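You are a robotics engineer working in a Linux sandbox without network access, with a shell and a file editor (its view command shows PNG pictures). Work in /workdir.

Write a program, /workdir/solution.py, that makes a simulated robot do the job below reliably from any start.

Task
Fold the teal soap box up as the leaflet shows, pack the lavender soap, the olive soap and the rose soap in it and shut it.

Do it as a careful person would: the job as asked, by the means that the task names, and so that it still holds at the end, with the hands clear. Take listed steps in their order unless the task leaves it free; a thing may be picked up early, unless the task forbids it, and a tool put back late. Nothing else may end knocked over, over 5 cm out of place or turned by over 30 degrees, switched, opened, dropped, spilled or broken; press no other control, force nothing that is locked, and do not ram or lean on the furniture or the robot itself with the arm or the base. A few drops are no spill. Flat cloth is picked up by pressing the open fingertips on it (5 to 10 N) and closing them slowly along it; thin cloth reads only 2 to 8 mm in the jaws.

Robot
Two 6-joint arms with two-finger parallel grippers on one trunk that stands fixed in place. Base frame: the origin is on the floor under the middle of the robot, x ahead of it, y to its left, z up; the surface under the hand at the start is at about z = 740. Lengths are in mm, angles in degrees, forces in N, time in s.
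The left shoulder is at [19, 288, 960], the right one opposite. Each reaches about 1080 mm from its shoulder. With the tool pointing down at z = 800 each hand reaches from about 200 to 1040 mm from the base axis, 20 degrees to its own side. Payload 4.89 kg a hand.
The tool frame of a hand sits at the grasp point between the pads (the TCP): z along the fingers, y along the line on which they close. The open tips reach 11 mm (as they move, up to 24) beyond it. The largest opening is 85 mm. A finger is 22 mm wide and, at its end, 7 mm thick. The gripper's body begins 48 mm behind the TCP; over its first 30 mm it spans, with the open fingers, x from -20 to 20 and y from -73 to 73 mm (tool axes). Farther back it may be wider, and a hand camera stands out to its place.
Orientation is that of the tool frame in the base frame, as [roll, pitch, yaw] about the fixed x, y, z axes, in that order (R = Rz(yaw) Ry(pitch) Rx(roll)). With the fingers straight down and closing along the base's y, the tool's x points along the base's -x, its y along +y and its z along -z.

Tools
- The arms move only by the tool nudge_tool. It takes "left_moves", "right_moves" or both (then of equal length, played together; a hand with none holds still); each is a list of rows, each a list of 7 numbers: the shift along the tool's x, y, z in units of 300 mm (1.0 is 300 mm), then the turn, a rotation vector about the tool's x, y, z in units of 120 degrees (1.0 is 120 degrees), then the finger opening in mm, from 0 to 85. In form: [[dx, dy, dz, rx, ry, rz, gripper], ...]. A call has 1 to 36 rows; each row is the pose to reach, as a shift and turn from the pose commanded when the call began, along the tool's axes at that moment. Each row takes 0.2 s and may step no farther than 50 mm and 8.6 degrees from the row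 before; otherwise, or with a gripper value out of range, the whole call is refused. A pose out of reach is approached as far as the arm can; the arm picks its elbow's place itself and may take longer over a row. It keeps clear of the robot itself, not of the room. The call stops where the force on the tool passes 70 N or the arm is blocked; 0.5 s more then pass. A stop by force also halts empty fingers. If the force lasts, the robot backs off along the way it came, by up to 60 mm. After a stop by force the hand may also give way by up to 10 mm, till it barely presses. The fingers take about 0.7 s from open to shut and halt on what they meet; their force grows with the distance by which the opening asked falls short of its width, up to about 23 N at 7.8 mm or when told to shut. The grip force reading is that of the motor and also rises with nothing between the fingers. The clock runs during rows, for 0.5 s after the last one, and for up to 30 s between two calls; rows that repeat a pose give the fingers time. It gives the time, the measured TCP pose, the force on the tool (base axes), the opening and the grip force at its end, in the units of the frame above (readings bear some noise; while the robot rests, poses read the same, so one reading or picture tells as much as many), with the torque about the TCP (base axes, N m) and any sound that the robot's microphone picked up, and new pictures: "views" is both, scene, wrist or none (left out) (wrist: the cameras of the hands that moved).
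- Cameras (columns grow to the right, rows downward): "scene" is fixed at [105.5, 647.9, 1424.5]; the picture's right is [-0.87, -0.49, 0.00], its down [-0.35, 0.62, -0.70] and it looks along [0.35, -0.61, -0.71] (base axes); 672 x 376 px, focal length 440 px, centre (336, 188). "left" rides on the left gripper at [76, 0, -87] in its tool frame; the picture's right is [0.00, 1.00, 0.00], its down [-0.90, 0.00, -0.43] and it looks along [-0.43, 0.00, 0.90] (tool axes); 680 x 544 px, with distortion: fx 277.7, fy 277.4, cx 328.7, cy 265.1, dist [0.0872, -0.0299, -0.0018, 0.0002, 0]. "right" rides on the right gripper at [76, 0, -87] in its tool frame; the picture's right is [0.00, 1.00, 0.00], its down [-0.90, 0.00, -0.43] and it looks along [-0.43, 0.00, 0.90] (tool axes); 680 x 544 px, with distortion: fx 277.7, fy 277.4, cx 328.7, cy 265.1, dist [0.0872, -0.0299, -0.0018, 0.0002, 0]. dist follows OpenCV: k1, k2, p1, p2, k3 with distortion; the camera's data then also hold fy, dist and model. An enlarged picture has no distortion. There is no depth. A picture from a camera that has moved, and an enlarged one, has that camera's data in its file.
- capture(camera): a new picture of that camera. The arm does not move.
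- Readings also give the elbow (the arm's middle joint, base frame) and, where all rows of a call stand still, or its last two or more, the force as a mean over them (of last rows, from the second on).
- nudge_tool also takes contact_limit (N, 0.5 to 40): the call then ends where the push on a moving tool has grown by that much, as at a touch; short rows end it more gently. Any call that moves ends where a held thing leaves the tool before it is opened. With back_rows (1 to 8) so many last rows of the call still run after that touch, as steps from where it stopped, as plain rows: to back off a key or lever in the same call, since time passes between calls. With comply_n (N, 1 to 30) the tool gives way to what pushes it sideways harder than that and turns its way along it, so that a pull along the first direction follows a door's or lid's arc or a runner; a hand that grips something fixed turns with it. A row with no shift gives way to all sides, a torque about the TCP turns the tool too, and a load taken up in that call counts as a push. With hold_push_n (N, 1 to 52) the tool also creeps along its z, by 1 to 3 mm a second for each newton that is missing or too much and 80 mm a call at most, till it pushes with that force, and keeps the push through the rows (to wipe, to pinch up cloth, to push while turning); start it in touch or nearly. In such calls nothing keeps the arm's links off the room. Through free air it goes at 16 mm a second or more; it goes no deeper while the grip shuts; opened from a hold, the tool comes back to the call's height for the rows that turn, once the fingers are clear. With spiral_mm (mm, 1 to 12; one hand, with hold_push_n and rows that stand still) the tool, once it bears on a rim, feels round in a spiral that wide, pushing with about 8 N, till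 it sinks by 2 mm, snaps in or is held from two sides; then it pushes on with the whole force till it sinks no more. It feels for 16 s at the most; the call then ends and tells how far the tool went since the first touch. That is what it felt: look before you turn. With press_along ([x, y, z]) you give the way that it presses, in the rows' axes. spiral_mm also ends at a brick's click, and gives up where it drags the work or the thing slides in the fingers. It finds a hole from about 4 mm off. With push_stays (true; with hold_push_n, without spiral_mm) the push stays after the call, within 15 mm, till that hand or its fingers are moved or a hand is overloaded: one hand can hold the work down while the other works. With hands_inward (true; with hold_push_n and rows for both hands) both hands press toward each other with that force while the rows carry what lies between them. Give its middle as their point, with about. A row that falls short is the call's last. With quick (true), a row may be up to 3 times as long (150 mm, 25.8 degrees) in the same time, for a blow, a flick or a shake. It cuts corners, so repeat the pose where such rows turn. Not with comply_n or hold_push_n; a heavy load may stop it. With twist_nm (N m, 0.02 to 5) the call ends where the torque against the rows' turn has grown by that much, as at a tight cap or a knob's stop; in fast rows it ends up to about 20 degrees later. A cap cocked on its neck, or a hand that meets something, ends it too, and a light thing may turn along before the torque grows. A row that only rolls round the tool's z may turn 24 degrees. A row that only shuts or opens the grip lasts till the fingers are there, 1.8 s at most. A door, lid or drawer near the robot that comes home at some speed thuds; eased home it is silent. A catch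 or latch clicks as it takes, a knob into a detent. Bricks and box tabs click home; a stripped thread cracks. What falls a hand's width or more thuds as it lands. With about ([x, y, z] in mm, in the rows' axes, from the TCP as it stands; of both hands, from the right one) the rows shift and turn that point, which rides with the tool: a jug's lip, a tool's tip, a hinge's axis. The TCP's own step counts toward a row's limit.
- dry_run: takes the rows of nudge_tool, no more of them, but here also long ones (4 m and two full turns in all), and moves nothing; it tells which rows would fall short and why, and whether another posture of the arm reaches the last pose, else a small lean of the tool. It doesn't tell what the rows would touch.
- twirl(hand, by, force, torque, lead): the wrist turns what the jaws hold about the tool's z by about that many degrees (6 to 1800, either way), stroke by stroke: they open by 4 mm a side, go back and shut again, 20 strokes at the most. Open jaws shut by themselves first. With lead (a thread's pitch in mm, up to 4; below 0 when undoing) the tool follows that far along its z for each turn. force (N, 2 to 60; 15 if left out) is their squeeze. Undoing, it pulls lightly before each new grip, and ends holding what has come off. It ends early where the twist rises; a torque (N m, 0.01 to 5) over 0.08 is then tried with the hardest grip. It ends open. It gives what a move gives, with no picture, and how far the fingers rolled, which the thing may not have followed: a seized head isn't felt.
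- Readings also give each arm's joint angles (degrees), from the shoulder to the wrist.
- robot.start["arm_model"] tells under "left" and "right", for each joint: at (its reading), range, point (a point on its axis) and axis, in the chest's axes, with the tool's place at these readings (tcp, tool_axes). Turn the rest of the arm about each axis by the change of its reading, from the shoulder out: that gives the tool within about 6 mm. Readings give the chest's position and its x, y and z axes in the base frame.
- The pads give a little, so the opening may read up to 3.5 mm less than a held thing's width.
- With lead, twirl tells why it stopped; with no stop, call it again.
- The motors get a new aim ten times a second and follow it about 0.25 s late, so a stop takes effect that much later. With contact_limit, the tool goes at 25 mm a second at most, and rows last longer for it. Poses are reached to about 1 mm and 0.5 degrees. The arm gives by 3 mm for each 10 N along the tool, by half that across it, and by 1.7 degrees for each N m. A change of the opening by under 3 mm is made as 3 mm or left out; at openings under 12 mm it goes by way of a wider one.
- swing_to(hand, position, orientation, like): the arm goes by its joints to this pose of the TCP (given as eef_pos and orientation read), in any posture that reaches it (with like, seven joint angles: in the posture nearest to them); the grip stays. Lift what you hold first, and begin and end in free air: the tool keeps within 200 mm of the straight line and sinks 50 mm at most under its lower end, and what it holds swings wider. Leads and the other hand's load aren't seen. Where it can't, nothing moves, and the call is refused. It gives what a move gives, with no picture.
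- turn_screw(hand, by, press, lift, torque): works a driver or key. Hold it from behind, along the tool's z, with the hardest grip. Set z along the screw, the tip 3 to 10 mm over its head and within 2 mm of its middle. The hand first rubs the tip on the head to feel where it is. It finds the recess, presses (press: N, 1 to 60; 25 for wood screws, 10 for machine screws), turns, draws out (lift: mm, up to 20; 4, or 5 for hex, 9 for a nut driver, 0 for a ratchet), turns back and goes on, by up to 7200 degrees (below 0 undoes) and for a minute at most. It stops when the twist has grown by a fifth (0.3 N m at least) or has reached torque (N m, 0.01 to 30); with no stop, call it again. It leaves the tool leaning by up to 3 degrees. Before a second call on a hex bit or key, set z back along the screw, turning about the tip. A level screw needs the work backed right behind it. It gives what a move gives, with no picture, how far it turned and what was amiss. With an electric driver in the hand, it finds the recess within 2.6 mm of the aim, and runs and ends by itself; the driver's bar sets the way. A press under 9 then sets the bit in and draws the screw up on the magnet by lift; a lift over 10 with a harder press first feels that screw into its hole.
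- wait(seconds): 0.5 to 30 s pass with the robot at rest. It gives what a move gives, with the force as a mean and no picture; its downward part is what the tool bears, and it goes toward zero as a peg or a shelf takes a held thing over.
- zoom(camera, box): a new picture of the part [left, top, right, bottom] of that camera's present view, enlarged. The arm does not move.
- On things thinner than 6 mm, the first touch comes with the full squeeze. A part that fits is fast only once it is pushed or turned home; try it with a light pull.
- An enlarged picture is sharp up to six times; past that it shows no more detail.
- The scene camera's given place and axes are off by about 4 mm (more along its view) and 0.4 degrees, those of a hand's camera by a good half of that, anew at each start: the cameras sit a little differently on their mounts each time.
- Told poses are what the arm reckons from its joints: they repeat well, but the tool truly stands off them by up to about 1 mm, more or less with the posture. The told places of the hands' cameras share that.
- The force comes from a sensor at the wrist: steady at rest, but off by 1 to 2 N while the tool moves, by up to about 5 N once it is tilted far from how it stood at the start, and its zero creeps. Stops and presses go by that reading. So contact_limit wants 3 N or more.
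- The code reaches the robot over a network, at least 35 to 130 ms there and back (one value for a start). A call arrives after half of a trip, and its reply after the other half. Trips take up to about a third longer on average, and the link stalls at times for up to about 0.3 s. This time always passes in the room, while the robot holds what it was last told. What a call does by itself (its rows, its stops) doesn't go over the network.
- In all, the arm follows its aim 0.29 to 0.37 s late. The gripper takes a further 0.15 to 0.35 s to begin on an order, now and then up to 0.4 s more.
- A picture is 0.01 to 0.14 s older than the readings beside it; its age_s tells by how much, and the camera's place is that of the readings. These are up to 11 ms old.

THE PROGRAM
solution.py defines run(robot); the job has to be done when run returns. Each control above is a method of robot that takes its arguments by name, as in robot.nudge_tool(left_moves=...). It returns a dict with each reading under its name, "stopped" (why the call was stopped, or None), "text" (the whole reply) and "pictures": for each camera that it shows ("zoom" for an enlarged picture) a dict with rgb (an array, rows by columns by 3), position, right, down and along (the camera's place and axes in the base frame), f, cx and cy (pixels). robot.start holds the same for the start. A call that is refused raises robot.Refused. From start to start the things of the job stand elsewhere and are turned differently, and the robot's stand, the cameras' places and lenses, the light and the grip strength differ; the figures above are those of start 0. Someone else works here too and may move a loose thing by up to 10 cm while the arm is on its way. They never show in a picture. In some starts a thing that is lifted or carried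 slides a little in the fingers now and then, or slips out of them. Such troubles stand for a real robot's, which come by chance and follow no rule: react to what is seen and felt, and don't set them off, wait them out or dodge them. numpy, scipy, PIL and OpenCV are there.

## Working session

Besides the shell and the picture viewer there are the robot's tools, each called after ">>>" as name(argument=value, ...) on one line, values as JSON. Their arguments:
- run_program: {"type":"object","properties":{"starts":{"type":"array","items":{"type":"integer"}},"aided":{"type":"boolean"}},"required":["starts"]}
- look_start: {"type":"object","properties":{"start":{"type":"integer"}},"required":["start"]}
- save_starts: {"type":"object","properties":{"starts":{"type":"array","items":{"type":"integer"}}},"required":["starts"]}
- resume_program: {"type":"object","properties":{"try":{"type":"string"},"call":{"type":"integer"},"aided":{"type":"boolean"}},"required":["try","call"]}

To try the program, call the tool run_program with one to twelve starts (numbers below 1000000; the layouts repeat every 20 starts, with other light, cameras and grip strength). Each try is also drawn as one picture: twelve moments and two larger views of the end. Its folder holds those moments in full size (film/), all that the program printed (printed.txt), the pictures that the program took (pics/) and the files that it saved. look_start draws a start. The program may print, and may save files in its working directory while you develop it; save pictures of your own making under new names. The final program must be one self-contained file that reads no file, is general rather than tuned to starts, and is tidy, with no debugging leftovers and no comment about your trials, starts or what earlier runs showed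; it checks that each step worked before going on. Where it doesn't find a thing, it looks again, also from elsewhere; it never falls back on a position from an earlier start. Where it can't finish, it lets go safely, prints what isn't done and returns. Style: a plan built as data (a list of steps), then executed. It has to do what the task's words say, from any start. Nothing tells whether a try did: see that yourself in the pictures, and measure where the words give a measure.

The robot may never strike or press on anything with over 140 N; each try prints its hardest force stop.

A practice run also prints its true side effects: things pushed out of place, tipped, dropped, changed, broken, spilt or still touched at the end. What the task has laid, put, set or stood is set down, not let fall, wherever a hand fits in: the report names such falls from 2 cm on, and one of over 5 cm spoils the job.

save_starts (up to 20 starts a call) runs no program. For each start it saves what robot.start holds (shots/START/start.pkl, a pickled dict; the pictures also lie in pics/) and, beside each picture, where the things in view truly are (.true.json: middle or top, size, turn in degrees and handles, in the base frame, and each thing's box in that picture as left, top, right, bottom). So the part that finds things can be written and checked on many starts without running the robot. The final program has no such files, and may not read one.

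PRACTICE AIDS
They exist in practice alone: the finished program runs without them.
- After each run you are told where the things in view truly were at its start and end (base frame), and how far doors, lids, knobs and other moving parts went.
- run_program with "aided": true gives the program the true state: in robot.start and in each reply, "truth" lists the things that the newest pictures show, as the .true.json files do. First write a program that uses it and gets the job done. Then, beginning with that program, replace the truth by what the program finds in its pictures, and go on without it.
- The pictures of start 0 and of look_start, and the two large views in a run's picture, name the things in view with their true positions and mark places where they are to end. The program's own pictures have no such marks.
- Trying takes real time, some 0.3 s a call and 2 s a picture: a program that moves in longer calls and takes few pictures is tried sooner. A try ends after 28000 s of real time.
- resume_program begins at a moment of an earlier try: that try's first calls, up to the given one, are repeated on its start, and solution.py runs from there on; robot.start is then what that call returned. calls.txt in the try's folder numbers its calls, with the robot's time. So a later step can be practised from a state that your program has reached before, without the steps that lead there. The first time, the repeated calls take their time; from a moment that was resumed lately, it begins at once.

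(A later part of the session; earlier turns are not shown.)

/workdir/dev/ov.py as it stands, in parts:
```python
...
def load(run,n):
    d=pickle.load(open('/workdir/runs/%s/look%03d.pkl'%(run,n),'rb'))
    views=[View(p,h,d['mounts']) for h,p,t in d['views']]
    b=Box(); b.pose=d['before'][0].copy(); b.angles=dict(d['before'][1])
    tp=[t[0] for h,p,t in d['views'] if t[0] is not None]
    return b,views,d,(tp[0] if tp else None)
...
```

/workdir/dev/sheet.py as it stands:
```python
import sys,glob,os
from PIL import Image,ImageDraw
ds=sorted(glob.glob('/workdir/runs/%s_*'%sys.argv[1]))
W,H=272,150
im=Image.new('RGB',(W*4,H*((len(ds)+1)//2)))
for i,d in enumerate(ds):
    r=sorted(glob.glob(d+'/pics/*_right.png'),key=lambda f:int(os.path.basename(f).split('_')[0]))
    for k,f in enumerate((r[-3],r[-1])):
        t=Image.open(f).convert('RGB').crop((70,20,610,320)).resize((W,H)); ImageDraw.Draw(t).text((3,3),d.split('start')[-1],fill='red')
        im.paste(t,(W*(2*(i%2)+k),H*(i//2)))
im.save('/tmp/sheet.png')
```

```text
truly, at the start (base frame, mm): teal soap box middle [522.0, 85.0, 741.0], turned -18.0 degrees; lavender soap middle [437.0, -146.0, 749.0], turned 102.0 degrees; teal soap box inside top [522.0, 87.0, 743.0], turned -18.0 degrees; olive soap middle [412.0, -274.0, 749.0], turned -109.0 degrees; rose soap middle [636.0, -92.0, 749.0], turned 17.0 degrees; box leaflet middle [828.0, 243.0, 873.0], turned -103.0 degrees; teal soap box right lid wing middle [687.0, 228.0, 741.0], turned to 0.0 degrees (shut 90.0, open 0.0); teal soap box lid middle [577.0, 260.0, 741.0], turned to -0.0 degrees (shut 90.0, open 0.0); teal soap box lid flap middle [603.0, 340.0, 741.0], turned to 0.0 degrees (shut 90.0, open 0.0); teal soap box right back ear middle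 [668.0, 137.0, 741.0], turned to 0.0 degrees (shut 90.0, open 0.0); teal soap box back wall middle [550.0, 175.0, 741.0], turned to -0.0 degrees (shut 90.0, open 0.0); teal soap box left lid wing middle [470.0, 297.0, 741.0], turned to 0.0 degrees (shut 90.0, open 0.0); teal soap box right side middle [640.0, 47.0, 741.0], turned to 0.0 degrees (shut 90.0, open 0.0); teal soap box left back ear middle [432.0, 212.0, 741.0], turned to 0.0 degrees (shut 90.0, open 0.0); teal soap box right front ear middle [610.0, -45.0, 741.0], turned to -0.0 degrees (shut 90.0, open 0.0); teal soap box left side middle [403.0, 123.0, 741.0], turned to 0.0 degrees (shut 90.0, open 0.0)
truly, at the end (base frame, mm): teal soap box wall top middle [489.0, 121.0, 787.0], turned to 87.6 degrees (shut 90.0, open 0.0); teal soap box front wall middle [489.0, 118.0, 764.0], turned to 89.3 degrees (shut 90.0, open 0.0); teal soap box lid flap middle [491.0, 129.0, 767.0], turned to 86.3 degrees (shut 90.0, open 0.0); teal soap box inner wall middle [490.0, 125.0, 765.0], turned to 91.5 degrees (shut 90.0, open 0.0); teal soap box lid middle [499.0, 196.0, 786.0], turned to 93.2 degrees (shut 90.0, open 0.0); teal soap box right lid wing middle [595.0, 181.0, 769.0], turned to 90.5 degrees (shut 90.0, open 0.0); teal soap box left lid wing middle [403.0, 205.0, 769.0], turned to 91.2 degrees (shut 90.0, open 0.0); teal soap box right side middle [599.0, 176.0, 764.0], turned to 89.5 degrees (shut 90.0, open 0.0); teal soap box left side middle [397.0, 202.0, 764.0], turned to 89.9 degrees (shut 90.0, open 0.0); teal soap box back wall middle [507.0, 261.0, 764.0], turned to 87.2 degrees (shut 90.0, open 0.0); box leaflet middle [828.0, 243.0, 873.0], turned -103.0 degrees
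truly, parts that move: teal soap box right lid wing turns from 90 (shut) to 0 (open) degrees: 0 at the start, 0 to 154.3 on the way, 90.5 at the end; teal soap box lid turns from 90 (shut) to 0 (open) degrees: -0 at the start, -1.4 to 93.2 on the way, 93.2 at the end; teal soap box lid flap turns from 90 (shut) to 0 (open) degrees: 0 at the start, 0 to 104 on the way, 86.3 at the end; teal soap box right back ear turns from 90 (shut) to 0 (open) degrees: 0 at the start, -27.9 to 154.8 on the way, 89.3 at the end; teal soap box back wall turns from 90 (shut) to 0 (open) degrees: -0 at the start, -0 to 90.6 on the way, 87.2 at the end; teal soap box left lid wing turns from 90 (shut) to 0 (open) degrees: 0 at the start, 0 to 153.6 on the way, 91.2 at the end; teal soap box right side turns from 90 (shut) to 0 (open) degrees: 0 at the start, 0 to 146.6 on the way, 89.5 at the end; teal soap box left back ear turns from 90 (shut) to 0 (open) degrees: 0 at the start, -25.5 to 155.3 on the way, 89.4 at the end
The box is folded, packed and shut.

start 207: the program ran to its end; ended at 998 s after 371 calls; force stops 0; side effects: none; picture: runs/066_start207/film.png
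truly, at the start (base frame, mm): teal soap box middle [501.0, 14.0, 741.0], turned -14.0 degrees; lavender soap middle [393.0, -211.0, 749.0], turned -126.0 degrees; teal soap box inside top [501.0, 16.0, 743.0], turned -14.0 degrees; olive soap middle [491.0, -248.0, 749.0], turned 126.0 degrees; rose soap middle [630.0, -223.0, 749.0], turned 150.0 degrees; teal soap box back wall middle [523.0, 106.0, 741.0], turned to -0.0 degrees (shut 90.0, open 0.0); teal soap box right back ear middle [643.0, 76.0, 741.0], turned to 0.0 degrees (shut 90.0, open 0.0); teal soap box right side middle [622.0, -15.0, 741.0], turned to 0.0 degrees (shut 90.0, open 0.0); teal soap box lid middle [544.0, 192.0, 741.0], turned to -0.0 degrees (shut 90.0, open 0.0); teal soap box right lid wing middle [656.0, 168.0, 741.0], turned to 0.0 degrees (shut 90.0, open 0.0); teal soap box left back ear middle [403.0, 134.0, 741.0], turned to 0.0 degrees (shut 90.0, open 0.0); teal soap box front wall middle [479.0, -78.0, 741.0], turned to -0.0 degrees (shut 90.0, open 0.0); teal soap box left side middle [380.0, 43.0, 741.0], turned to 0.0 degrees (shut 90.0, open 0.0); teal soap box left lid wing middle [434.0, 222.0, 741.0], turned to 0.0 degrees (shut 90.0, open 0.0); teal soap box right front ear middle [599.0, -109.0, 741.0], turned to -0.0 degrees (shut 90.0, open 0.0); teal soap box lid flap middle [564.0, 274.0, 741.0], turned to 0.0 degrees (shut 90.0, open 0.0)
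truly, at the end (base frame, mm): teal soap box middle [498.0, 41.0, 741.0], turned -11.0 degrees; teal soap box wall top middle [485.0, -27.0, 787.0], turned to 88.0 degrees (shut 90.0, open 0.0); teal soap box front wall middle [484.0, -30.0, 764.0], turned to 89.3 degrees (shut 90.0, open 0.0); teal soap box inner wall middle [486.0, -23.0, 765.0], turned to 91.1 degrees (shut 90.0, open 0.0); teal soap box lid flap middle [486.0, -18.0, 766.0], turned to 85.8 degrees (shut 90.0, open 0.0); teal soap box lid middle [499.0, 48.0, 785.0], turned to 93.8 degrees (shut 90.0, open 0.0); teal soap box left lid wing middle [404.0, 63.0, 768.0], turned to 91.7 degrees (shut 90.0, open 0.0); teal soap box right side middle [597.0, 22.0, 764.0], turned to 89.9 degrees (shut 90.0, open 0.0); teal soap box left side middle [398.0, 60.0, 764.0], turned to 90.3 degrees (shut 90.0, open 0.0); teal soap box back wall middle [511.0, 112.0, 764.0], turned to 87.3 degrees (shut 90.0, open 0.0); box leaflet middle [811.0, -71.0, 873.0], turned -91.0 degrees
truly, parts that move: teal soap box back wall turns from 90 (shut) to 0 (open) degrees: -0 at the start, -0.1 to 90.6 on the way, 87.3 at the end; teal soap box right back ear turns from 90 (shut) to 0 (open) degrees: 0 at the start, -27.9 to 155.3 on the way, 89.4 at the end; teal soap box right side turns from 90 (shut) to 0 (open) degrees: 0 at the start, 0 to 146.6 on the way, 89.9 at the end; teal soap box lid turns from 90 (shut) to 0 (open) degrees: -0 at the start, -0.2 to 93.8 on the way, 93.8 at the end; teal soap box right lid wing turns from 90 (shut) to 0 (open) degrees: 0 at the start, -0.3 to 155 on the way, 92.1 at the end; teal soap box left back ear turns from 90 (shut) to 0 (open) degrees: 0 at the start, -33.6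 to 154.5 on the way, 89.4 at the end; teal soap box front wall turns from 90 (shut) to 0 (open) degrees: -0 at the start, -0 to 90.6 on the way, 89.3 at the end; teal soap box left side turns from 90 (shut) to 0 (open) degrees: 0 at the start, 0 to 147.9 on the way, 90.3 at the end
The box is folded, packed and shut.

start 208: the program ran to its end; ended at 960 s after 371 calls; force stops 0; side effects: none; picture: runs/066_start208/film.png
truly, at the start (base frame, mm): teal soap box middle [512.0, 172.0, 741.0], turned 28.0 degrees; lavender soap middle [558.0, -86.0, 749.0], turned 15.0 degrees; teal soap box inside top [511.0, 173.0, 743.0], turned 28.0 degrees; olive soap middle [424.0, -76.0, 749.0], turned -166.0 degrees; rose soap middle [559.0, -295.0, 749.0], turned 110.0 degrees; teal soap box right side middle [622.0, 230.0, 741.0], turned to 0.0 degrees (shut 90.0, open 0.0); teal soap box right back ear middle [578.0, 313.0, 741.0], turned to 0.0 degrees (shut 90.0, open 0.0); teal soap box right front ear middle [667.0, 144.0, 741.0], turned to -0.0 degrees (shut 90.0, open 0.0); teal soap box right lid wing middle [526.0, 390.0, 741.0], turned to 0.0 degrees (shut 90.0, open 0.0); teal soap box inner wall middle [580.0, 43.0, 741.0], turned to -0.0 degrees (shut 90.0, open 0.0); teal soap box left front ear middle [448.0, 28.0, 741.0], turned to -0.0 degrees (shut 90.0, open 0.0); teal soap box back wall middle [468.0, 255.0, 741.0], turned to -0.0 degrees (shut 90.0, open 0.0); teal soap box wall top middle [568.0, 66.0, 741.0], turned to -0.0 degrees (shut 90.0, open 0.0); teal soap box front wall middle [556.0, 89.0, 741.0], turned to -0.0 degrees (shut 90.0, open 0.0); box leaflet middle [901.0, 92.0, 873.0], turned -108.0 degrees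; teal soap box lid middle [427.0, 334.0, 741.0], turned to -0.0 degrees (shut 90.0, open 0.0)
truly, at the end (base frame, mm): teal soap box middle [532.0, 170.0, 741.0], turned -4.0 degrees; teal soap box wall top middle [527.0, 102.0, 787.0], turned to 88.1 degrees (shut 90.0, open 0.0); teal soap box front wall middle [527.0, 99.0, 764.0], turned to 89.3 degrees (shut 90.0, open 0.0); teal soap box lid flap middle [527.0, 110.0, 768.0], turned to 86.6 degrees (shut 90.0, open 0.0); teal soap box inner wall middle [527.0, 106.0, 765.0], turned to 91.0 degrees (shut 90.0, open 0.0); teal soap box lid middle [533.0, 177.0, 786.0], turned to 92.9 degrees (shut 90.0, open 0.0); teal soap box right lid wing middle [629.0, 167.0, 769.0], turned to 91.0 degrees (shut 90.0, open 0.0); teal soap box left lid wing middle [436.0, 182.0, 769.0], turned to 91.8 degrees (shut 90.0, open 0.0); teal soap box right side middle [633.0, 163.0, 764.0], turned to 89.8 degrees (shut 90.0, open 0.0); teal soap box left side middle [431.0, 178.0, 764.0], turned to 90.2 degrees (shut 90.0, open 0.0); teal soap box back wall middle [538.0, 243.0, 764.0], turned to 87.2 degrees (shut 90.0, open 0.0); box leaflet middle [901.0, 92.0, 873.0], turned -108.0 degrees
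truly, parts that move: teal soap box right side turns from 90 (shut) to 0 (open) degrees: 0 at the start, 0 to 146.7 on the way, 89.8 at the end; teal soap box right back ear turns from 90 (shut) to 0 (open) degrees: 0 at the start, -28 to 154.4 on the way, 89.4 at the end; teal soap box right front ear turns from 90 (shut) to 0 (open) degrees: -0 at the start, -28.1 to 154.7 on the way, 89.6 at the end; teal soap box right lid wing turns from 90 (shut) to 0 (open) degrees: 0 at the start, 0 to 153 on the way, 91 at the end; teal soap box inner wall turns from 90 (shut) to 0 (open) degrees: -0 at the start, -0 to 108.8 on the way, 91 at the end; teal soap box left front ear turns from 90 (shut) to 0 (open) degrees: -0 at the start, -27.9 to 155.7 on the way, 89.6 at the end; teal soap box back wall turns from 90 (shut) to 0 (open) degrees: -0 at the start, -0.3 to 90.6 on the way, 87.2 at the end; teal soap box wall top turns from 90 (shut) to 0 (open) degrees: -0 at the start, -0 to 97.5 on the way, 88.1 at the end
The box is folded, packed and shut.

start 209: the program ran to its end; ended at 970 s after 373 calls; force stops 0; side effects: none; picture: runs/066_start209/film.png
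truly, at the start (base frame, mm): teal soap box middle [447.0, 84.0, 741.0], turned -20.0 degrees; lavender soap middle [610.0, -259.0, 749.0], turned 93.0 degrees; teal soap box inside top [448.0, 86.0, 743.0], turned -20.0 degrees; olive soap middle [509.0, -173.0, 749.0], turned 67.0 degrees; rose soap middle [681.0, -165.0, 749.0], turned 139.0 degrees; teal soap box right back ear middle [595.0, 131.0, 741.0], turned to 0.0 degrees (shut 90.0, open 0.0); teal soap box back wall middle [479.0, 173.0, 741.0], turned to -0.0 degrees (shut 90.0, open 0.0); teal soap box right lid wing middle [617.0, 221.0, 741.0], turned to 0.0 degrees (shut 90.0, open 0.0); teal soap box lid middle [508.0, 257.0, 741.0], turned to -0.0 degrees (shut 90.0, open 0.0); teal soap box right side middle [564.0, 42.0, 741.0], turned to 0.0 degrees (shut 90.0, open 0.0); teal soap box right front ear middle [532.0, -49.0, 741.0], turned to -0.0 degrees (shut 90.0, open 0.0); teal soap box lid flap middle [537.0, 336.0, 741.0], turned to 0.0 degrees (shut 90.0, open 0.0); teal soap box left back ear middle [362.0, 214.0, 741.0], turned to 0.0 degrees (shut 90.0, open 0.0); teal soap box left lid wing middle [402.0, 297.0, 741.0], turned to 0.0 degrees (shut 90.0, open 0.0); teal soap box front wall middle [416.0, -5.0, 741.0], turned to -0.0 degrees (shut 90.0, open 0.0); teal soap box inner wall middle [398.0, -53.0, 741.0], turned to 0.0 degrees (shut 90.0, open 0.0)
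truly, at the end (base frame, mm): teal soap box middle [509.0, 114.0, 741.0], turned -8.0 degrees; teal soap box wall top middle [499.0, 46.0, 787.0], turned to 87.9 degrees (shut 90.0, open 0.0); teal soap box front wall middle [499.0, 43.0, 764.0], turned to 89.3 degrees (shut 90.0, open 0.0); teal soap box lid flap middle [500.0, 55.0, 768.0], turned to 86.4 degrees (shut 90.0, open 0.0); teal soap box inner wall middle [500.0, 50.0, 765.0], turned to 91.2 degrees (shut 90.0, open 0.0); teal soap box lid middle [510.0, 121.0, 786.0], turned to 93.1 degrees (shut 90.0, open 0.0); teal soap box right lid wing middle [605.0, 105.0, 769.0], turned to 91.2 degrees (shut 90.0, open 0.0); teal soap box left lid wing middle [414.0, 132.0, 769.0], turned to 92.0 degrees (shut 90.0, open 0.0); teal soap box right side middle [609.0, 100.0, 764.0], turned to 89.9 degrees (shut 90.0, open 0.0); teal soap box left side middle [408.0, 128.0, 764.0], turned to 89.9 degrees (shut 90.0, open 0.0); teal soap box back wall middle [518.0, 186.0, 764.0], turned to 87.2 degrees (shut 90.0, open 0.0); box leaflet middle [904.0, 2.0, 873.0], turned -90.0 degrees
truly, parts that move: teal soap box right back ear turns from 90 (shut) to 0 (open) degrees: 0 at the start, -27.9 to 155.7 on the way, 89.4 at the end; teal soap box back wall turns from 90 (shut) to 0 (open) degrees: -0 at the start, -0 to 90.6 on the way, 87.2 at the end; teal soap box right lid wing turns from 90 (shut) to 0 (open) degrees: 0 at the start, -0.2 to 153.7 on the way, 91.2 at the end; teal soap box lid turns from 90 (shut) to 0 (open) degrees: -0 at the start, -1.4 to 93.1 on the way, 93.1 at the end; teal soap box right side turns from 90 (shut) to 0 (open) degrees: 0 at the start, 0 to 146.5 on the way, 89.9 at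 the end; teal soap box right front ear turns from 90 (shut) to 0 (open) degrees: -0 at the start, -27.9 to 154.4 on the way, 89.6 at the end; teal soap box lid flap turns from 90 (shut) to 0 (open) degrees: 0 at the start, 0 to 103.1 on the way, 86.4 at the end; teal soap box left back ear turns from 90 (shut) to 0 (open) degrees: 0 at the start, -27.2 to 154.7 on the way, 89.4 at the end
The box is folded, packed and shut.

start 210: the program ran to its end; ended at 1005 s after 380 calls; force stops 0; side effects: none; picture: runs/066_start210/film.png
truly, at the start (base frame, mm): teal soap box middle [445.0, -35.0, 741.0], turned 0.0 degrees; lavender soap middle [360.0, -290.0, 749.0], turned 50.0 degrees; teal soap box inside top [445.0, -33.0, 743.0], turned 0.0 degrees; olive soap middle [611.0, -320.0, 749.0], turned 108.0 degrees; rose soap middle [611.0, -222.0, 749.0], turned -158.0 degrees; teal soap box right back ear middle [570.0, 58.0, 741.0], turned to 0.0 degrees (shut 90.0, open 0.0); teal soap box right side middle [570.0, -36.0, 741.0], turned to 0.0 degrees (shut 90.0, open 0.0); box leaflet middle [745.0, 173.0, 873.0], turned -97.0 degrees; teal soap box back wall middle [446.0, 60.0, 741.0], turned to -0.0 degrees (shut 90.0, open 0.0); teal soap box right lid wing middle [561.0, 151.0, 741.0], turned to 0.0 degrees (shut 90.0, open 0.0); teal soap box right front ear middle [569.0, -132.0, 741.0], turned to -0.0 degrees (shut 90.0, open 0.0); teal soap box lid middle [447.0, 149.0, 741.0], turned to -0.0 degrees (shut 90.0, open 0.0); teal soap box front wall middle [445.0, -129.0, 741.0], turned to -0.0 degrees (shut 90.0, open 0.0); teal soap box wall top middle [444.0, -155.0, 741.0], turned to -0.0 degrees (shut 90.0, open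 0.0); teal soap box inner wall middle [444.0, -180.0, 741.0], turned to 0.0 degrees (shut 90.0, open 0.0); teal soap box left back ear middle [322.0, 60.0, 741.0], turned to 0.0 degrees (shut 90.0, open 0.0)
truly, at the end (base frame, mm): teal soap box middle [432.0, 153.0, 741.0], turned -15.0 degrees; teal soap box wall top middle [413.0, 86.0, 787.0], turned to 87.9 degrees (shut 90.0, open 0.0); teal soap box front wall middle [412.0, 83.0, 764.0], turned to 89.3 degrees (shut 90.0, open 0.0); teal soap box lid flap middle [415.0, 94.0, 767.0], turned to 86.3 degrees (shut 90.0, open 0.0); teal soap box inner wall middle [414.0, 90.0, 765.0], turned to 91.2 degrees (shut 90.0, open 0.0); teal soap box lid middle [433.0, 159.0, 786.0], turned to 93.2 degrees (shut 90.0, open 0.0); teal soap box right lid wing middle [526.0, 131.0, 769.0], turned to 89.3 degrees (shut 90.0, open 0.0); teal soap box left lid wing middle [340.0, 182.0, 769.0], turned to 92.0 degrees (shut 90.0, open 0.0); teal soap box right side middle [529.0, 125.0, 764.0], turned to 89.7 degrees (shut 90.0, open 0.0); teal soap box left side middle [334.0, 180.0, 764.0], turned to 90.3 degrees (shut 90.0, open 0.0); teal soap box back wall middle [451.0, 223.0, 764.0], turned to 87.2 degrees (shut 90.0, open 0.0); box leaflet middle [745.0, 173.0, 873.0], turned -97.0 degrees
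truly, parts that move: teal soap box right back ear turns from 90 (shut) to 0 (open) degrees: 0 at the start, -27.9 to 155.2 on the way, 89.4 at the end; teal soap box right side turns from 90 (shut) to 0 (open) degrees: 0 at the start, 0 to 146.4 on the way, 89.7 at the end; teal soap box back wall turns from 90 (shut) to 0 (open) degrees: -0 at the start, -0.2 to 90.6 on the way, 87.2 at the end; teal soap box right lid wing turns from 90 (shut) to 0 (open) degrees: 0 at the start, -0.2 to 150.7 on the way, 89.3 at the end; teal soap box right front ear turns from 90 (shut) to 0 (open) degrees: -0 at the start, -27.9 to 154.2 on the way, 89.6 at the end; teal soap box lid turns from 90 (shut) to 0 (open) degrees: -0 at the start, -0.3 to 93.2 on the way, 93.2 at the end; teal soap box front wall turns from 90 (shut) to 0 (open) degrees: -0 at the start, -0 to 90.7 on the way, 89.3 at the end; teal soap box wall top turns from 90 (shut) to 0 (open) degrees: -0 at the start, -0 to 98.5 on the way, 87.9 at the end
The box is folded, packed and shut.

start 213: the program ran to its end; ended at 1024 s after 387 calls; force stops 0; side effects: none; picture: runs/066_start213/film.png
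truly, at the start (base frame, mm): teal soap box middle [361.0, 157.0, 741.0], turned -19.0 degrees; lavender soap middle [344.0, -122.0, 749.0], turned 81.0 degrees; teal soap box inside top [361.0, 159.0, 743.0], turned -19.0 degrees; olive soap middle [328.0, -266.0, 749.0], turned -106.0 degrees; rose soap middle [539.0, -142.0, 749.0], turned 172.0 degrees; teal soap box right lid wing middle [530.0, 295.0, 741.0], turned to 0.0 degrees (shut 90.0, open 0.0); box leaflet middle [724.0, 51.0, 873.0], turned -88.0 degrees; teal soap box right back ear middle [509.0, 204.0, 741.0], turned to 0.0 degrees (shut 90.0, open 0.0); teal soap box right front ear middle [446.0, 25.0, 741.0], turned to -0.0 degrees (shut 90.0, open 0.0); teal soap box lid flap middle [450.0, 410.0, 741.0], turned to 0.0 degrees (shut 90.0, open 0.0); teal soap box lid middle [422.0, 330.0, 741.0], turned to 0.0 degrees (shut 90.0, open 0.0); teal soap box right side middle [478.0, 116.0, 741.0], turned to 0.0 degrees (shut 90.0, open 0.0); teal soap box back wall middle [392.0, 246.0, 741.0], turned to -0.0 degrees (shut 90.0, open 0.0); teal soap box inner wall middle [312.0, 20.0, 741.0], turned to 0.0 degrees (shut 90.0, open 0.0); teal soap box wall top middle [321.0, 44.0, 741.0], turned to -0.0 degrees (shut 90.0, open 0.0)
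truly, at the end (base frame, mm): teal soap box wall top middle [462.0, 92.0, 787.0], turned to 88.5 degrees (shut 90.0, open 0.0); teal soap box front wall middle [461.0, 89.0, 764.0], turned to 89.3 degrees (shut 90.0, open 0.0); teal soap box inner wall middle [462.0, 96.0, 765.0], turned to 90.6 degrees (shut 90.0, open 0.0); teal soap box lid flap middle [463.0, 100.0, 766.0], turned to 86.1 degrees (shut 90.0, open 0.0); teal soap box lid middle [473.0, 167.0, 786.0], turned to 93.5 degrees (shut 90.0, open 0.0); teal soap box left lid wing middle [379.0, 179.0, 769.0], turned to 95.3 degrees (shut 90.0, open 0.0); teal soap box right lid wing middle [569.0, 149.0, 769.0], turned to 89.0 degrees (shut 90.0, open 0.0); teal soap box right side middle [573.0, 144.0, 764.0], turned to 89.4 degrees (shut 90.0, open 0.0); teal soap box left side middle [372.0, 175.0, 764.0], turned to 90.4 degrees (shut 90.0, open 0.0); teal soap box back wall middle [483.0, 232.0, 764.0], turned to 87.3 degrees (shut 90.0, open 0.0); box leaflet middle [724.0, 51.0, 873.0], turned -88.0 degrees
truly, parts that move: teal soap box right lid wing turns from 90 (shut) to 0 (open) degrees: 0 at the start, -0.1 to 157.6 on the way, 89 at the end; teal soap box right back ear turns from 90 (shut) to 0 (open) degrees: 0 at the start, -27.7 to 155.1 on the way, 89.7 at the end; teal soap box right front ear turns from 90 (shut) to 0 (open) degrees: -0 at the start, -27.8 to 155.7 on the way, 89.6 at the end; teal soap box lid flap turns from 90 (shut) to 0 (open) degrees: 0 at the start, 0 to 103.8 on the way, 86.1 at the end; teal soap box lid turns from 90 (shut) to 0 (open) degrees: 0 at the start, -0.5 to 93.5 on the way, 93.5 at the end; teal soap box right side turns from 90 (shut) to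 0 (open) degrees: 0 at the start, 0 to 146 on the way, 89.4 at the end; teal soap box back wall turns from 90 (shut) to 0 (open) degrees: -0 at the start, -0 to 90.6 on the way, 87.3 at the end; teal soap box inner wall turns from 90 (shut) to 0 (open) degrees: 0 at the start, 0 to 108.3 on the way, 90.6 at the end
The box is folded, packed and shut.

start 214: the program ran to its end; ended at 985 s after 371 calls; force stops 0; side effects: none; picture: runs/066_start214/film.png
truly, at the start (base frame, mm): teal soap box middle [576.0, 82.0, 741.0], turned -3.0 degrees; lavender soap middle [392.0, -198.0, 749.0], turned -109.0 degrees; teal soap box inside top [576.0, 84.0, 743.0], turned -3.0 degrees; olive soap middle [625.0, -177.0, 749.0], turned 68.0 degrees; rose soap middle [312.0, -84.0, 749.0], turned -157.0 degrees; teal soap box back wall middle [580.0, 176.0, 741.0], turned to -0.0 degrees (shut 90.0, open 0.0); teal soap box left back ear middle [457.0, 182.0, 741.0], turned to 0.0 degrees (shut 90.0, open 0.0); teal soap box lid middle [585.0, 265.0, 741.0], turned to 0.0 degrees (shut 90.0, open 0.0); teal soap box left side middle [452.0, 88.0, 741.0], turned to 0.0 degrees (shut 90.0, open 0.0); teal soap box left lid wing middle [471.0, 274.0, 741.0], turned to 0.0 degrees (shut 90.0, open 0.0); teal soap box inner wall middle [568.0, -63.0, 741.0], turned to 0.0 degrees (shut 90.0, open 0.0); teal soap box right back ear middle [704.0, 169.0, 741.0], turned to 0.0 degrees (shut 90.0, open 0.0); teal soap box wall top middle [570.0, -38.0, 741.0], turned to -0.0 degrees (shut 90.0, open 0.0); teal soap box front wall middle [571.0, -12.0, 741.0], turned to -0.0 degrees (shut 90.0, open 0.0); teal soap box right side middle [700.0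, 76.0, 741.0], turned to 0.0 degrees (shut 90.0, open 0.0); teal soap box right lid wing middle [699.0, 262.0, 741.0], turned to 0.0 degrees (shut 90.0, open 0.0)
truly, at the end (base frame, mm): teal soap box wall top middle [542.0, 14.0, 786.0], turned to 90.8 degrees (shut 90.0, open 0.0); teal soap box front wall middle [542.0, 11.0, 764.0], turned to 89.3 degrees (shut 90.0, open 0.0); teal soap box inner wall middle [542.0, 18.0, 764.0], turned to 88.3 degrees (shut 90.0, open 0.0); teal soap box lid flap middle [543.0, 23.0, 766.0], turned to 86.0 degrees (shut 90.0, open 0.0); teal soap box lid middle [548.0, 90.0, 786.0], turned to 93.6 degrees (shut 90.0, open 0.0); teal soap box left lid wing middle [452.0, 94.0, 769.0], turned to 95.1 degrees (shut 90.0, open 0.0); teal soap box right side middle [649.0, 75.0, 764.0], turned to 89.5 degrees (shut 90.0, open 0.0); teal soap box left side middle [446.0, 90.0, 764.0], turned to 90.0 degrees (shut 90.0, open 0.0); teal soap box back wall middle [553.0, 155.0, 764.0], turned to 87.3 degrees (shut 90.0, open 0.0); box leaflet middle [858.0, 99.0, 873.0], turned -89.0 degrees
truly, parts that move: teal soap box back wall turns from 90 (shut) to 0 (open) degrees: -0 at the start, -0.1 to 90.6 on the way, 87.3 at the end; teal soap box left back ear turns from 90 (shut) to 0 (open) degrees: 0 at the start, -31.6 to 154.7 on the way, 89.4 at the end; teal soap box lid turns from 90 (shut) to 0 (open) degrees: 0 at the start, -0.7 to 93.6 on the way, 93.6 at the end; teal soap box left side turns from 90 (shut) to 0 (open) degrees: 0 at the start, 0 to 147.4 on the way, 90 at the end; teal soap box left lid wing turns from 90 (shut) to 0 (open) degrees: 0 at the start, -0.1 to 160.1 on the way, 95.1 at the end; teal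 soap box inner wall turns from 90 (shut) to 0 (open) degrees: 0 at the start, 0 to 108.8 on the way, 88.3 at the end; teal soap box right back ear turns from 90 (shut) to 0 (open) degrees: 0 at the start, -25.9 to 155.7 on the way, 89.4 at the end; teal soap box wall top turns from 90 (shut) to 0 (open) degrees: -0 at the start, -0 to 98.4 on the way, 90.8 at the end
The box is folded, packed and shut.

start 215: the program ran to its end; ended at 985 s after 370 calls; force stops 0; side effects: none; picture: runs/066_start215/film.png
truly, at the start (base frame, mm): teal soap box middle [475.0, 259.0, 741.0], turned 15.0 degrees; lavender soap middle [327.0, -66.0, 749.0], turned 169.0 degrees; teal soap box inside top [475.0, 260.0, 743.0], turned 15.0 degrees; olive soap middle [364.0, -239.0, 749.0], turned -33.0 degrees; rose soap middle [440.0, 18.0, 749.0], turned 112.0 degrees; teal soap box right back ear middle [572.0, 380.0, 741.0], turned to 0.0 degrees (shut 90.0, open 0.0); teal soap box right side middle [595.0, 290.0, 741.0], turned to 0.0 degrees (shut 90.0, open 0.0); teal soap box right lid wing middle [539.0, 467.0, 741.0], turned to 0.0 degrees (shut 90.0, open 0.0); teal soap box right front ear middle [620.0, 196.0, 741.0], turned to -0.0 degrees (shut 90.0, open 0.0); teal soap box back wall middle [451.0, 350.0, 741.0], turned to -0.0 degrees (shut 90.0, open 0.0); teal soap box lid middle [429.0, 436.0, 741.0], turned to 0.0 degrees (shut 90.0, open 0.0); box leaflet middle [785.0, 103.0, 873.0], turned -107.0 degrees; teal soap box lid flap middle [408.0, 518.0, 741.0], turned to 0.0 degrees (shut 90.0, open 0.0); teal soap box front wall middle [499.0, 167.0, 741.0], turned to -0.0 degrees (shut 90.0, open 0.0); teal soap box inner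 wall middle [512.0, 118.0, 741.0], turned to 0.0 degrees (shut 90.0, open 0.0); teal soap box wall top middle [506.0, 142.0, 741.0], turned to -0.0 degrees (shut 90.0, open 0.0)
truly, at the end (base frame, mm): teal soap box wall top middle [506.0, 210.0, 787.0], turned to 87.3 degrees (shut 90.0, open 0.0); teal soap box front wall middle [506.0, 206.0, 764.0], turned to 89.3 degrees (shut 90.0, open 0.0); teal soap box lid flap middle [507.0, 218.0, 767.0], turned to 86.2 degrees (shut 90.0, open 0.0); teal soap box inner wall middle [507.0, 213.0, 765.0], turned to 91.8 degrees (shut 90.0, open 0.0); teal soap box lid middle [508.0, 285.0, 786.0], turned to 93.3 degrees (shut 90.0, open 0.0); teal soap box right lid wing middle [605.0, 280.0, 769.0], turned to 90.3 degrees (shut 90.0, open 0.0); teal soap box left lid wing middle [412.0, 285.0, 769.0], turned to 92.3 degrees (shut 90.0, open 0.0); teal soap box right side middle [610.0, 276.0, 764.0], turned to 89.6 degrees (shut 90.0, open 0.0); teal soap box left side middle [407.0, 280.0, 764.0], turned to 90.6 degrees (shut 90.0, open 0.0); box leaflet middle [785.0, 103.0, 873.0], turned -107.0 degrees; teal soap box back wall middle [510.0, 351.0, 764.0], turned to 87.2 degrees (shut 90.0, open 0.0)
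truly, parts that move: teal soap box right back ear turns from 90 (shut) to 0 (open) degrees: 0 at the start, -27.9 to 154.8 on the way, 89.9 at the end; teal soap box right side turns from 90 (shut) to 0 (open) degrees: 0 at the start, 0 to 146.5 on the way, 89.6 at the end; teal soap box right lid wing turns from 90 (shut) to 0 (open) degrees: 0 at the start, 0 to 156.5 on the way, 90.3 at the end; teal soap box right front ear turns from 90 (shut) to 0 (open) degrees: -0 at the start, -27.9 to 154.6 on the way, 89.6 at the end; teal soap box back wall turns from 90 (shut) to 0 (open) degrees: -0 at the start, -0.2 to 90.6 on the way, 87.2 at the end; teal soap box lid turns from 90 (shut) to 0 (open) degrees: 0 at the start, -1.2 to 93.3 on the way, 93.3 at the end; teal soap box lid flap turns from 90 (shut) to 0 (open) degrees: 0 at the start, 0 to 102.1 on the way, 86.2 at the end; teal soap box front wall turns from 90 (shut) to 0 (open) degrees: -0 at the start, -0 to 90.6 on the way, 89.3 at the end
The box is folded, packed and shut.

start 216: the program ran to its end; ended at 990 s after 379 calls; force stops 0; side effects: none; picture: runs/066_start216/film.png
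truly, at the start (base frame, mm): teal soap box middle [512.0, 34.0, 741.0], turned -4.0 degrees; lavender soap middle [417.0, -161.0, 749.0], turned 152.0 degrees; teal soap box inside top [512.0, 36.0, 743.0], turned -4.0 degrees; olive soap middle [523.0, -198.0, 749.0], turned -16.0 degrees; rose soap middle [554.0, -286.0, 749.0], turned 61.0 degrees; teal soap box back wall middle [518.0, 128.0, 741.0], turned to -0.0 degrees (shut 90.0, open 0.0); teal soap box lid middle [525.0, 217.0, 741.0], turned to -0.0 degrees (shut 90.0, open 0.0); teal soap box inner wall middle [501.0, -111.0, 741.0], turned to 0.0 degrees (shut 90.0, open 0.0); teal soap box right back ear middle [642.0, 119.0, 741.0], turned to 0.0 degrees (shut 90.0, open 0.0); teal soap box right lid wing middle [638.0, 212.0, 741.0], turned to 0.0 degrees (shut 90.0, open 0.0); teal soap box right front ear middle [628.0, -71.0, 741.0], turned to -0.0 degrees (shut 90.0, open 0.0); teal soap box wall top middle [503.0, -86.0, 741.0], turned to -0.0 degrees (shut 90.0, open 0.0); teal soap box left back ear middle [395.0, 136.0, 741.0], turned to 0.0 degrees (shut 90.0, open 0.0); teal soap box left lid wing middle [411.0, 228.0, 741.0], turned to 0.0 degrees (shut 90.0, open 0.0); teal soap box lid flap middle [531.0, 301.0, 741.0], turned to 0.0 degrees (shut 90.0, open 0.0); teal soap box right side middle [635.0, 25.0, 741.0], turned to 0.0 degrees (shut 90.0, open 0.0)
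truly, at the end (base frame, mm): teal soap box wall top middle [511.0, 32.0, 787.0], turned to 88.5 degrees (shut 90.0, open 0.0); teal soap box front wall middle [510.0, 28.0, 764.0], turned to 89.3 degrees (shut 90.0, open 0.0); teal soap box inner wall middle [512.0, 35.0, 765.0], turned to 90.6 degrees (shut 90.0, open 0.0); teal soap box lid flap middle [513.0, 40.0, 766.0], turned to 86.0 degrees (shut 90.0, open 0.0); teal soap box lid middle [525.0, 106.0, 785.0], turned to 93.6 degrees (shut 90.0, open 0.0); teal soap box left side middle [424.0, 118.0, 764.0], turned to 90.2 degrees (shut 90.0, open 0.0); teal soap box right side middle [624.0, 80.0, 764.0], turned to 89.7 degrees (shut 90.0, open 0.0); teal soap box back wall middle [538.0, 170.0, 764.0], turned to 87.3 degrees (shut 90.0, open 0.0); box leaflet middle [832.0, 44.0, 873.0], turned -85.0 degrees
truly, parts that move: teal soap box back wall turns from 90 (shut) to 0 (open) degrees: -0 at the start, -0 to 90.6 on the way, 87.3 at the end; teal soap box lid turns from 90 (shut) to 0 (open) degrees: -0 at the start, -0.2 to 93.6 on the way, 93.6 at the end; teal soap box inner wall turns from 90 (shut) to 0 (open) degrees: 0 at the start, 0 to 104 on the way, 90.6 at the end; teal soap box right back ear turns from 90 (shut) to 0 (open) degrees: 0 at the start, -27.9 to 154.7 on the way, 89.4 at the end; teal soap box right lid wing turns from 90 (shut) to 0 (open) degrees: 0 at the start, -0.2 to 160.3 on the way, 95.5 at the end; teal soap box right front ear turns from 90 (shut) to 0 (open) degrees: -0 at the start, -27.9 to 153.4 on the way, 89.6 at the end; teal soap box wall top turns from 90 (shut) to 0 (open) degrees: -0 at the start, -0 to 98.4 on the way, 88.5 at the end; teal soap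 box left back ear turns from 90 (shut) to 0 (open) degrees: 0 at the start, -27.9 to 155.3 on the way, 89.5 at the end
The box is folded, packed and shut.
```

```bash
cd /workdir; python3 dev/sheet.py 066; cmp solution.py final_066.py && echo same; cat runs/066*/printed.txt | sort | uniq -c; for d in runs/066*; do echo -n "$(basename $d | cut -c10-):$(grep -c capture $d/calls.txt) "; done
```

```text
same
     12 The box is folded, packed and shut.
201:82 202:85 204:83 206:81 207:81 208:81 209:81 210:83 213:84 214:81 215:81 216:83 
```

View /tmp/sheet.png

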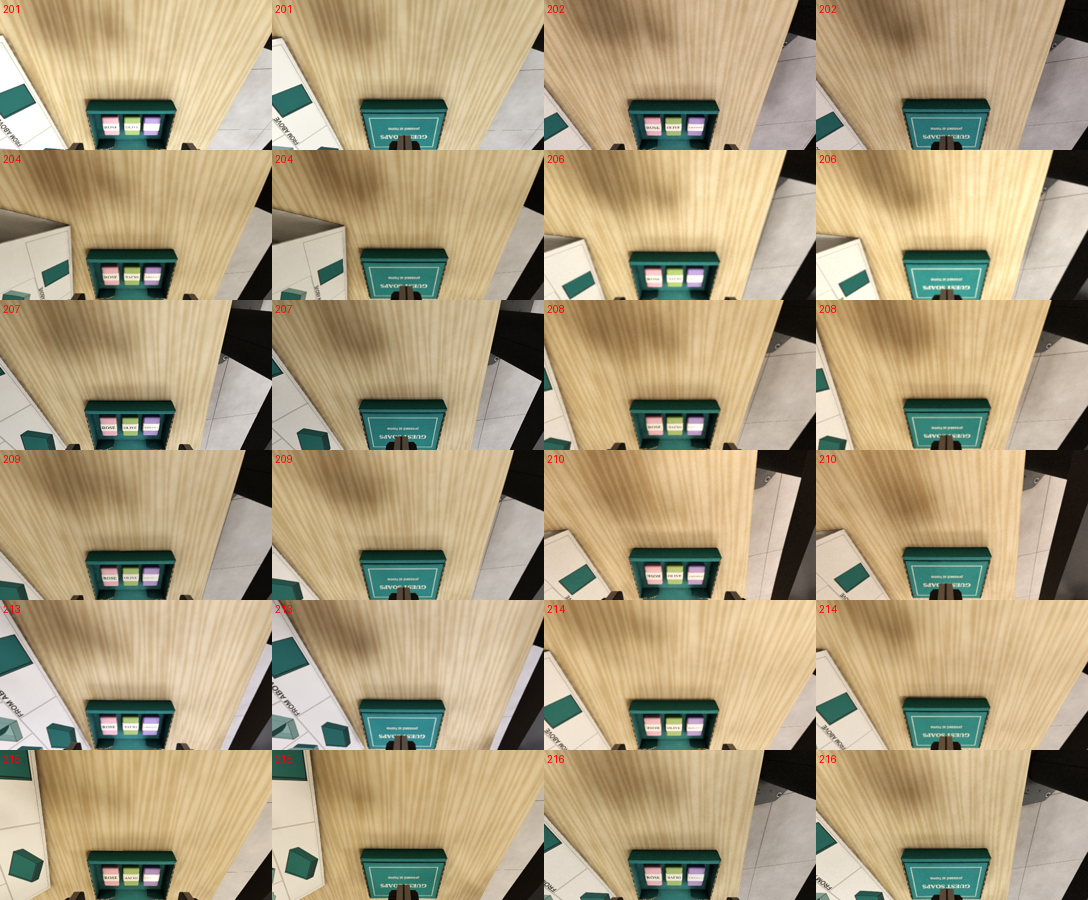

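```bash
cd /workdir; head -3 runs/066_start201/calls.txt; python3 - <<'E'
import glob,json,os,numpy as np
# count the downward looks over soaps (right camera low over the table) after the flap is creased; 9 = no repeat
for d in sorted(glob.glob('/workdir/runs/066*')):
    fs=sorted(glob.glob(d+'/pics/*_right.json'),key=lambda f:int(os.path.basename(f).split('_')[0]))
    P=[]
    for f in fs:
        j=json.load(open(f)); p=j.get('position') or j.get('camera',{}).get('position'); P.append(p)
    low=[np.round(p).astype(int).tolist() for p in P if p and 975<p[2]<1000]
    print(d[-3:],len(low), low[-9:][0:6:2] if len(low)==9 else low)
E
```

```text
1 1.7 s nudge_tool
2 4.4 s nudge_tool
3 4.5 s capture
201 9 [[370, -234, 985], [430, -77, 979], [557, -115, 978]]
202 9 [[384, -82, 981], [534, -90, 979], [671, -95, 978]]
204 9 [[370, -236, 979], [324, -127, 978], [478, -142, 978]]
206 9 [[362, -139, 982], [337, -268, 979], [563, -84, 979]]
207 9 [[320, -197, 981], [417, -235, 980], [557, -210, 979]]
208 9 [[481, -78, 981], [351, -68, 980], [487, -291, 979]]
209 9 [[533, -250, 980], [432, -164, 979], [606, -151, 980]]
210 9 [[287, -270, 978], [537, -300, 981], [538, -199, 979]]
213 9 [[271, -112, 979], [254, -258, 978], [466, -132, 979]]
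214 9 [[320, -192, 978], [552, -171, 979], [237, -75, 979]]
215 9 [[253, -63, 981], [289, -241, 978], [366, 19, 979]]
216 9 [[341, -145, 979], [445, -184, 979], [477, -273, 979]]
```

```bash
cd /workdir; python3 -c "
from PIL import Image
im=Image.open('runs/066_start213/film.png'); print(im.size); im.thumbnail((1300,1300)); im.save('/tmp/f.png')"
```

```text
(1280, 1000)
```

View /tmp/f.png

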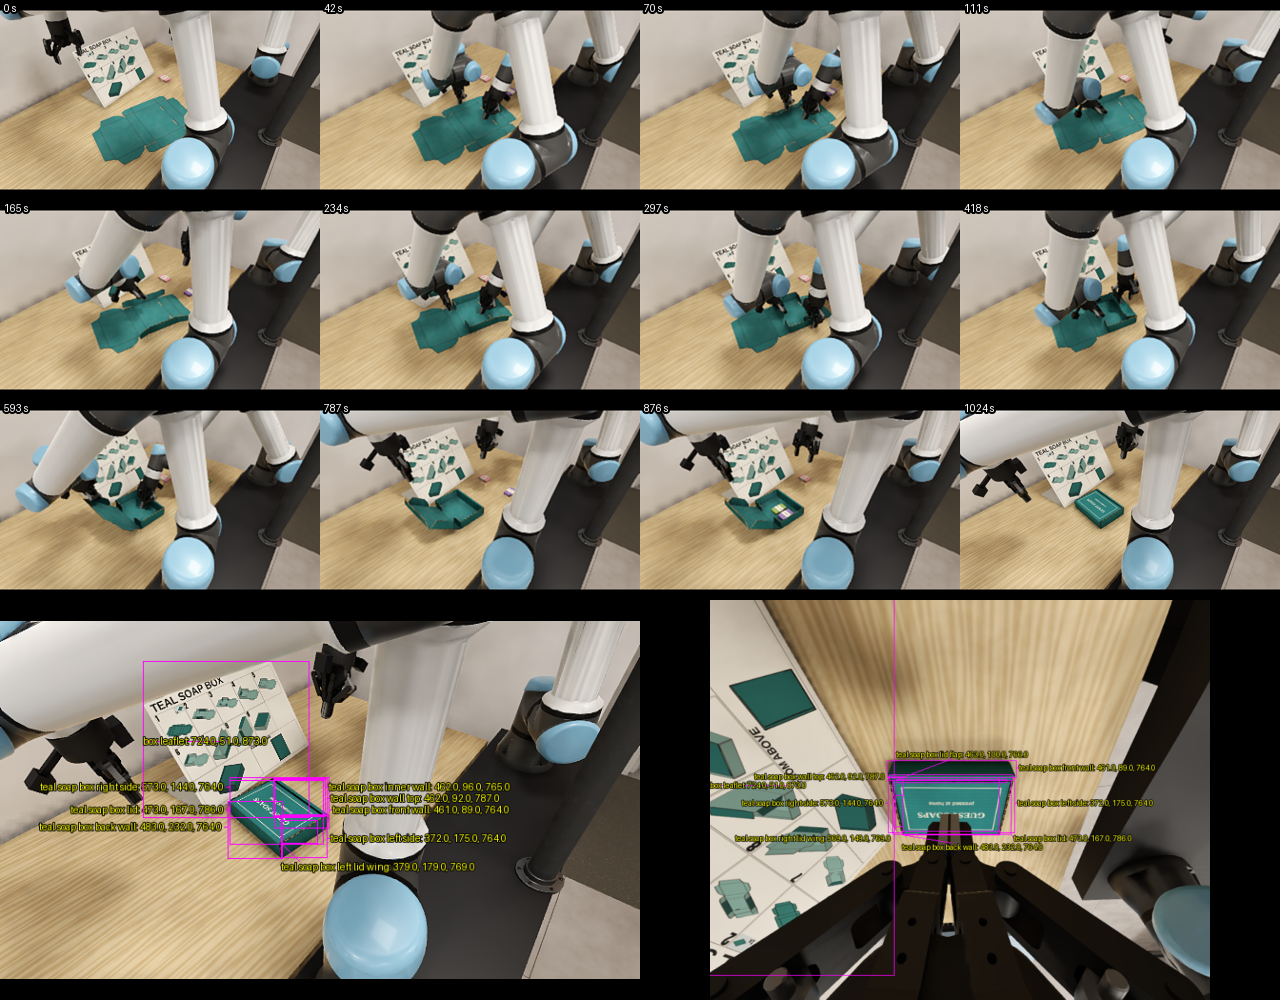

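```bash
cd /workdir && cmp solution.py final_066.py && echo "same as tested build" && python3 -m py_compile solution.py && echo compiles && wc -l solution.py && grep -nE "open\(|pickle|truth|imwrite|\.save\(|np\.load|imread" solution.py | head; ls -dt */ | head -8
```

```text
same as tested build
compiles
1639 solution.py
__pycache__/
runs/
dev/
src_066/
src_065/
src_058/
src_056/
src_048/
```

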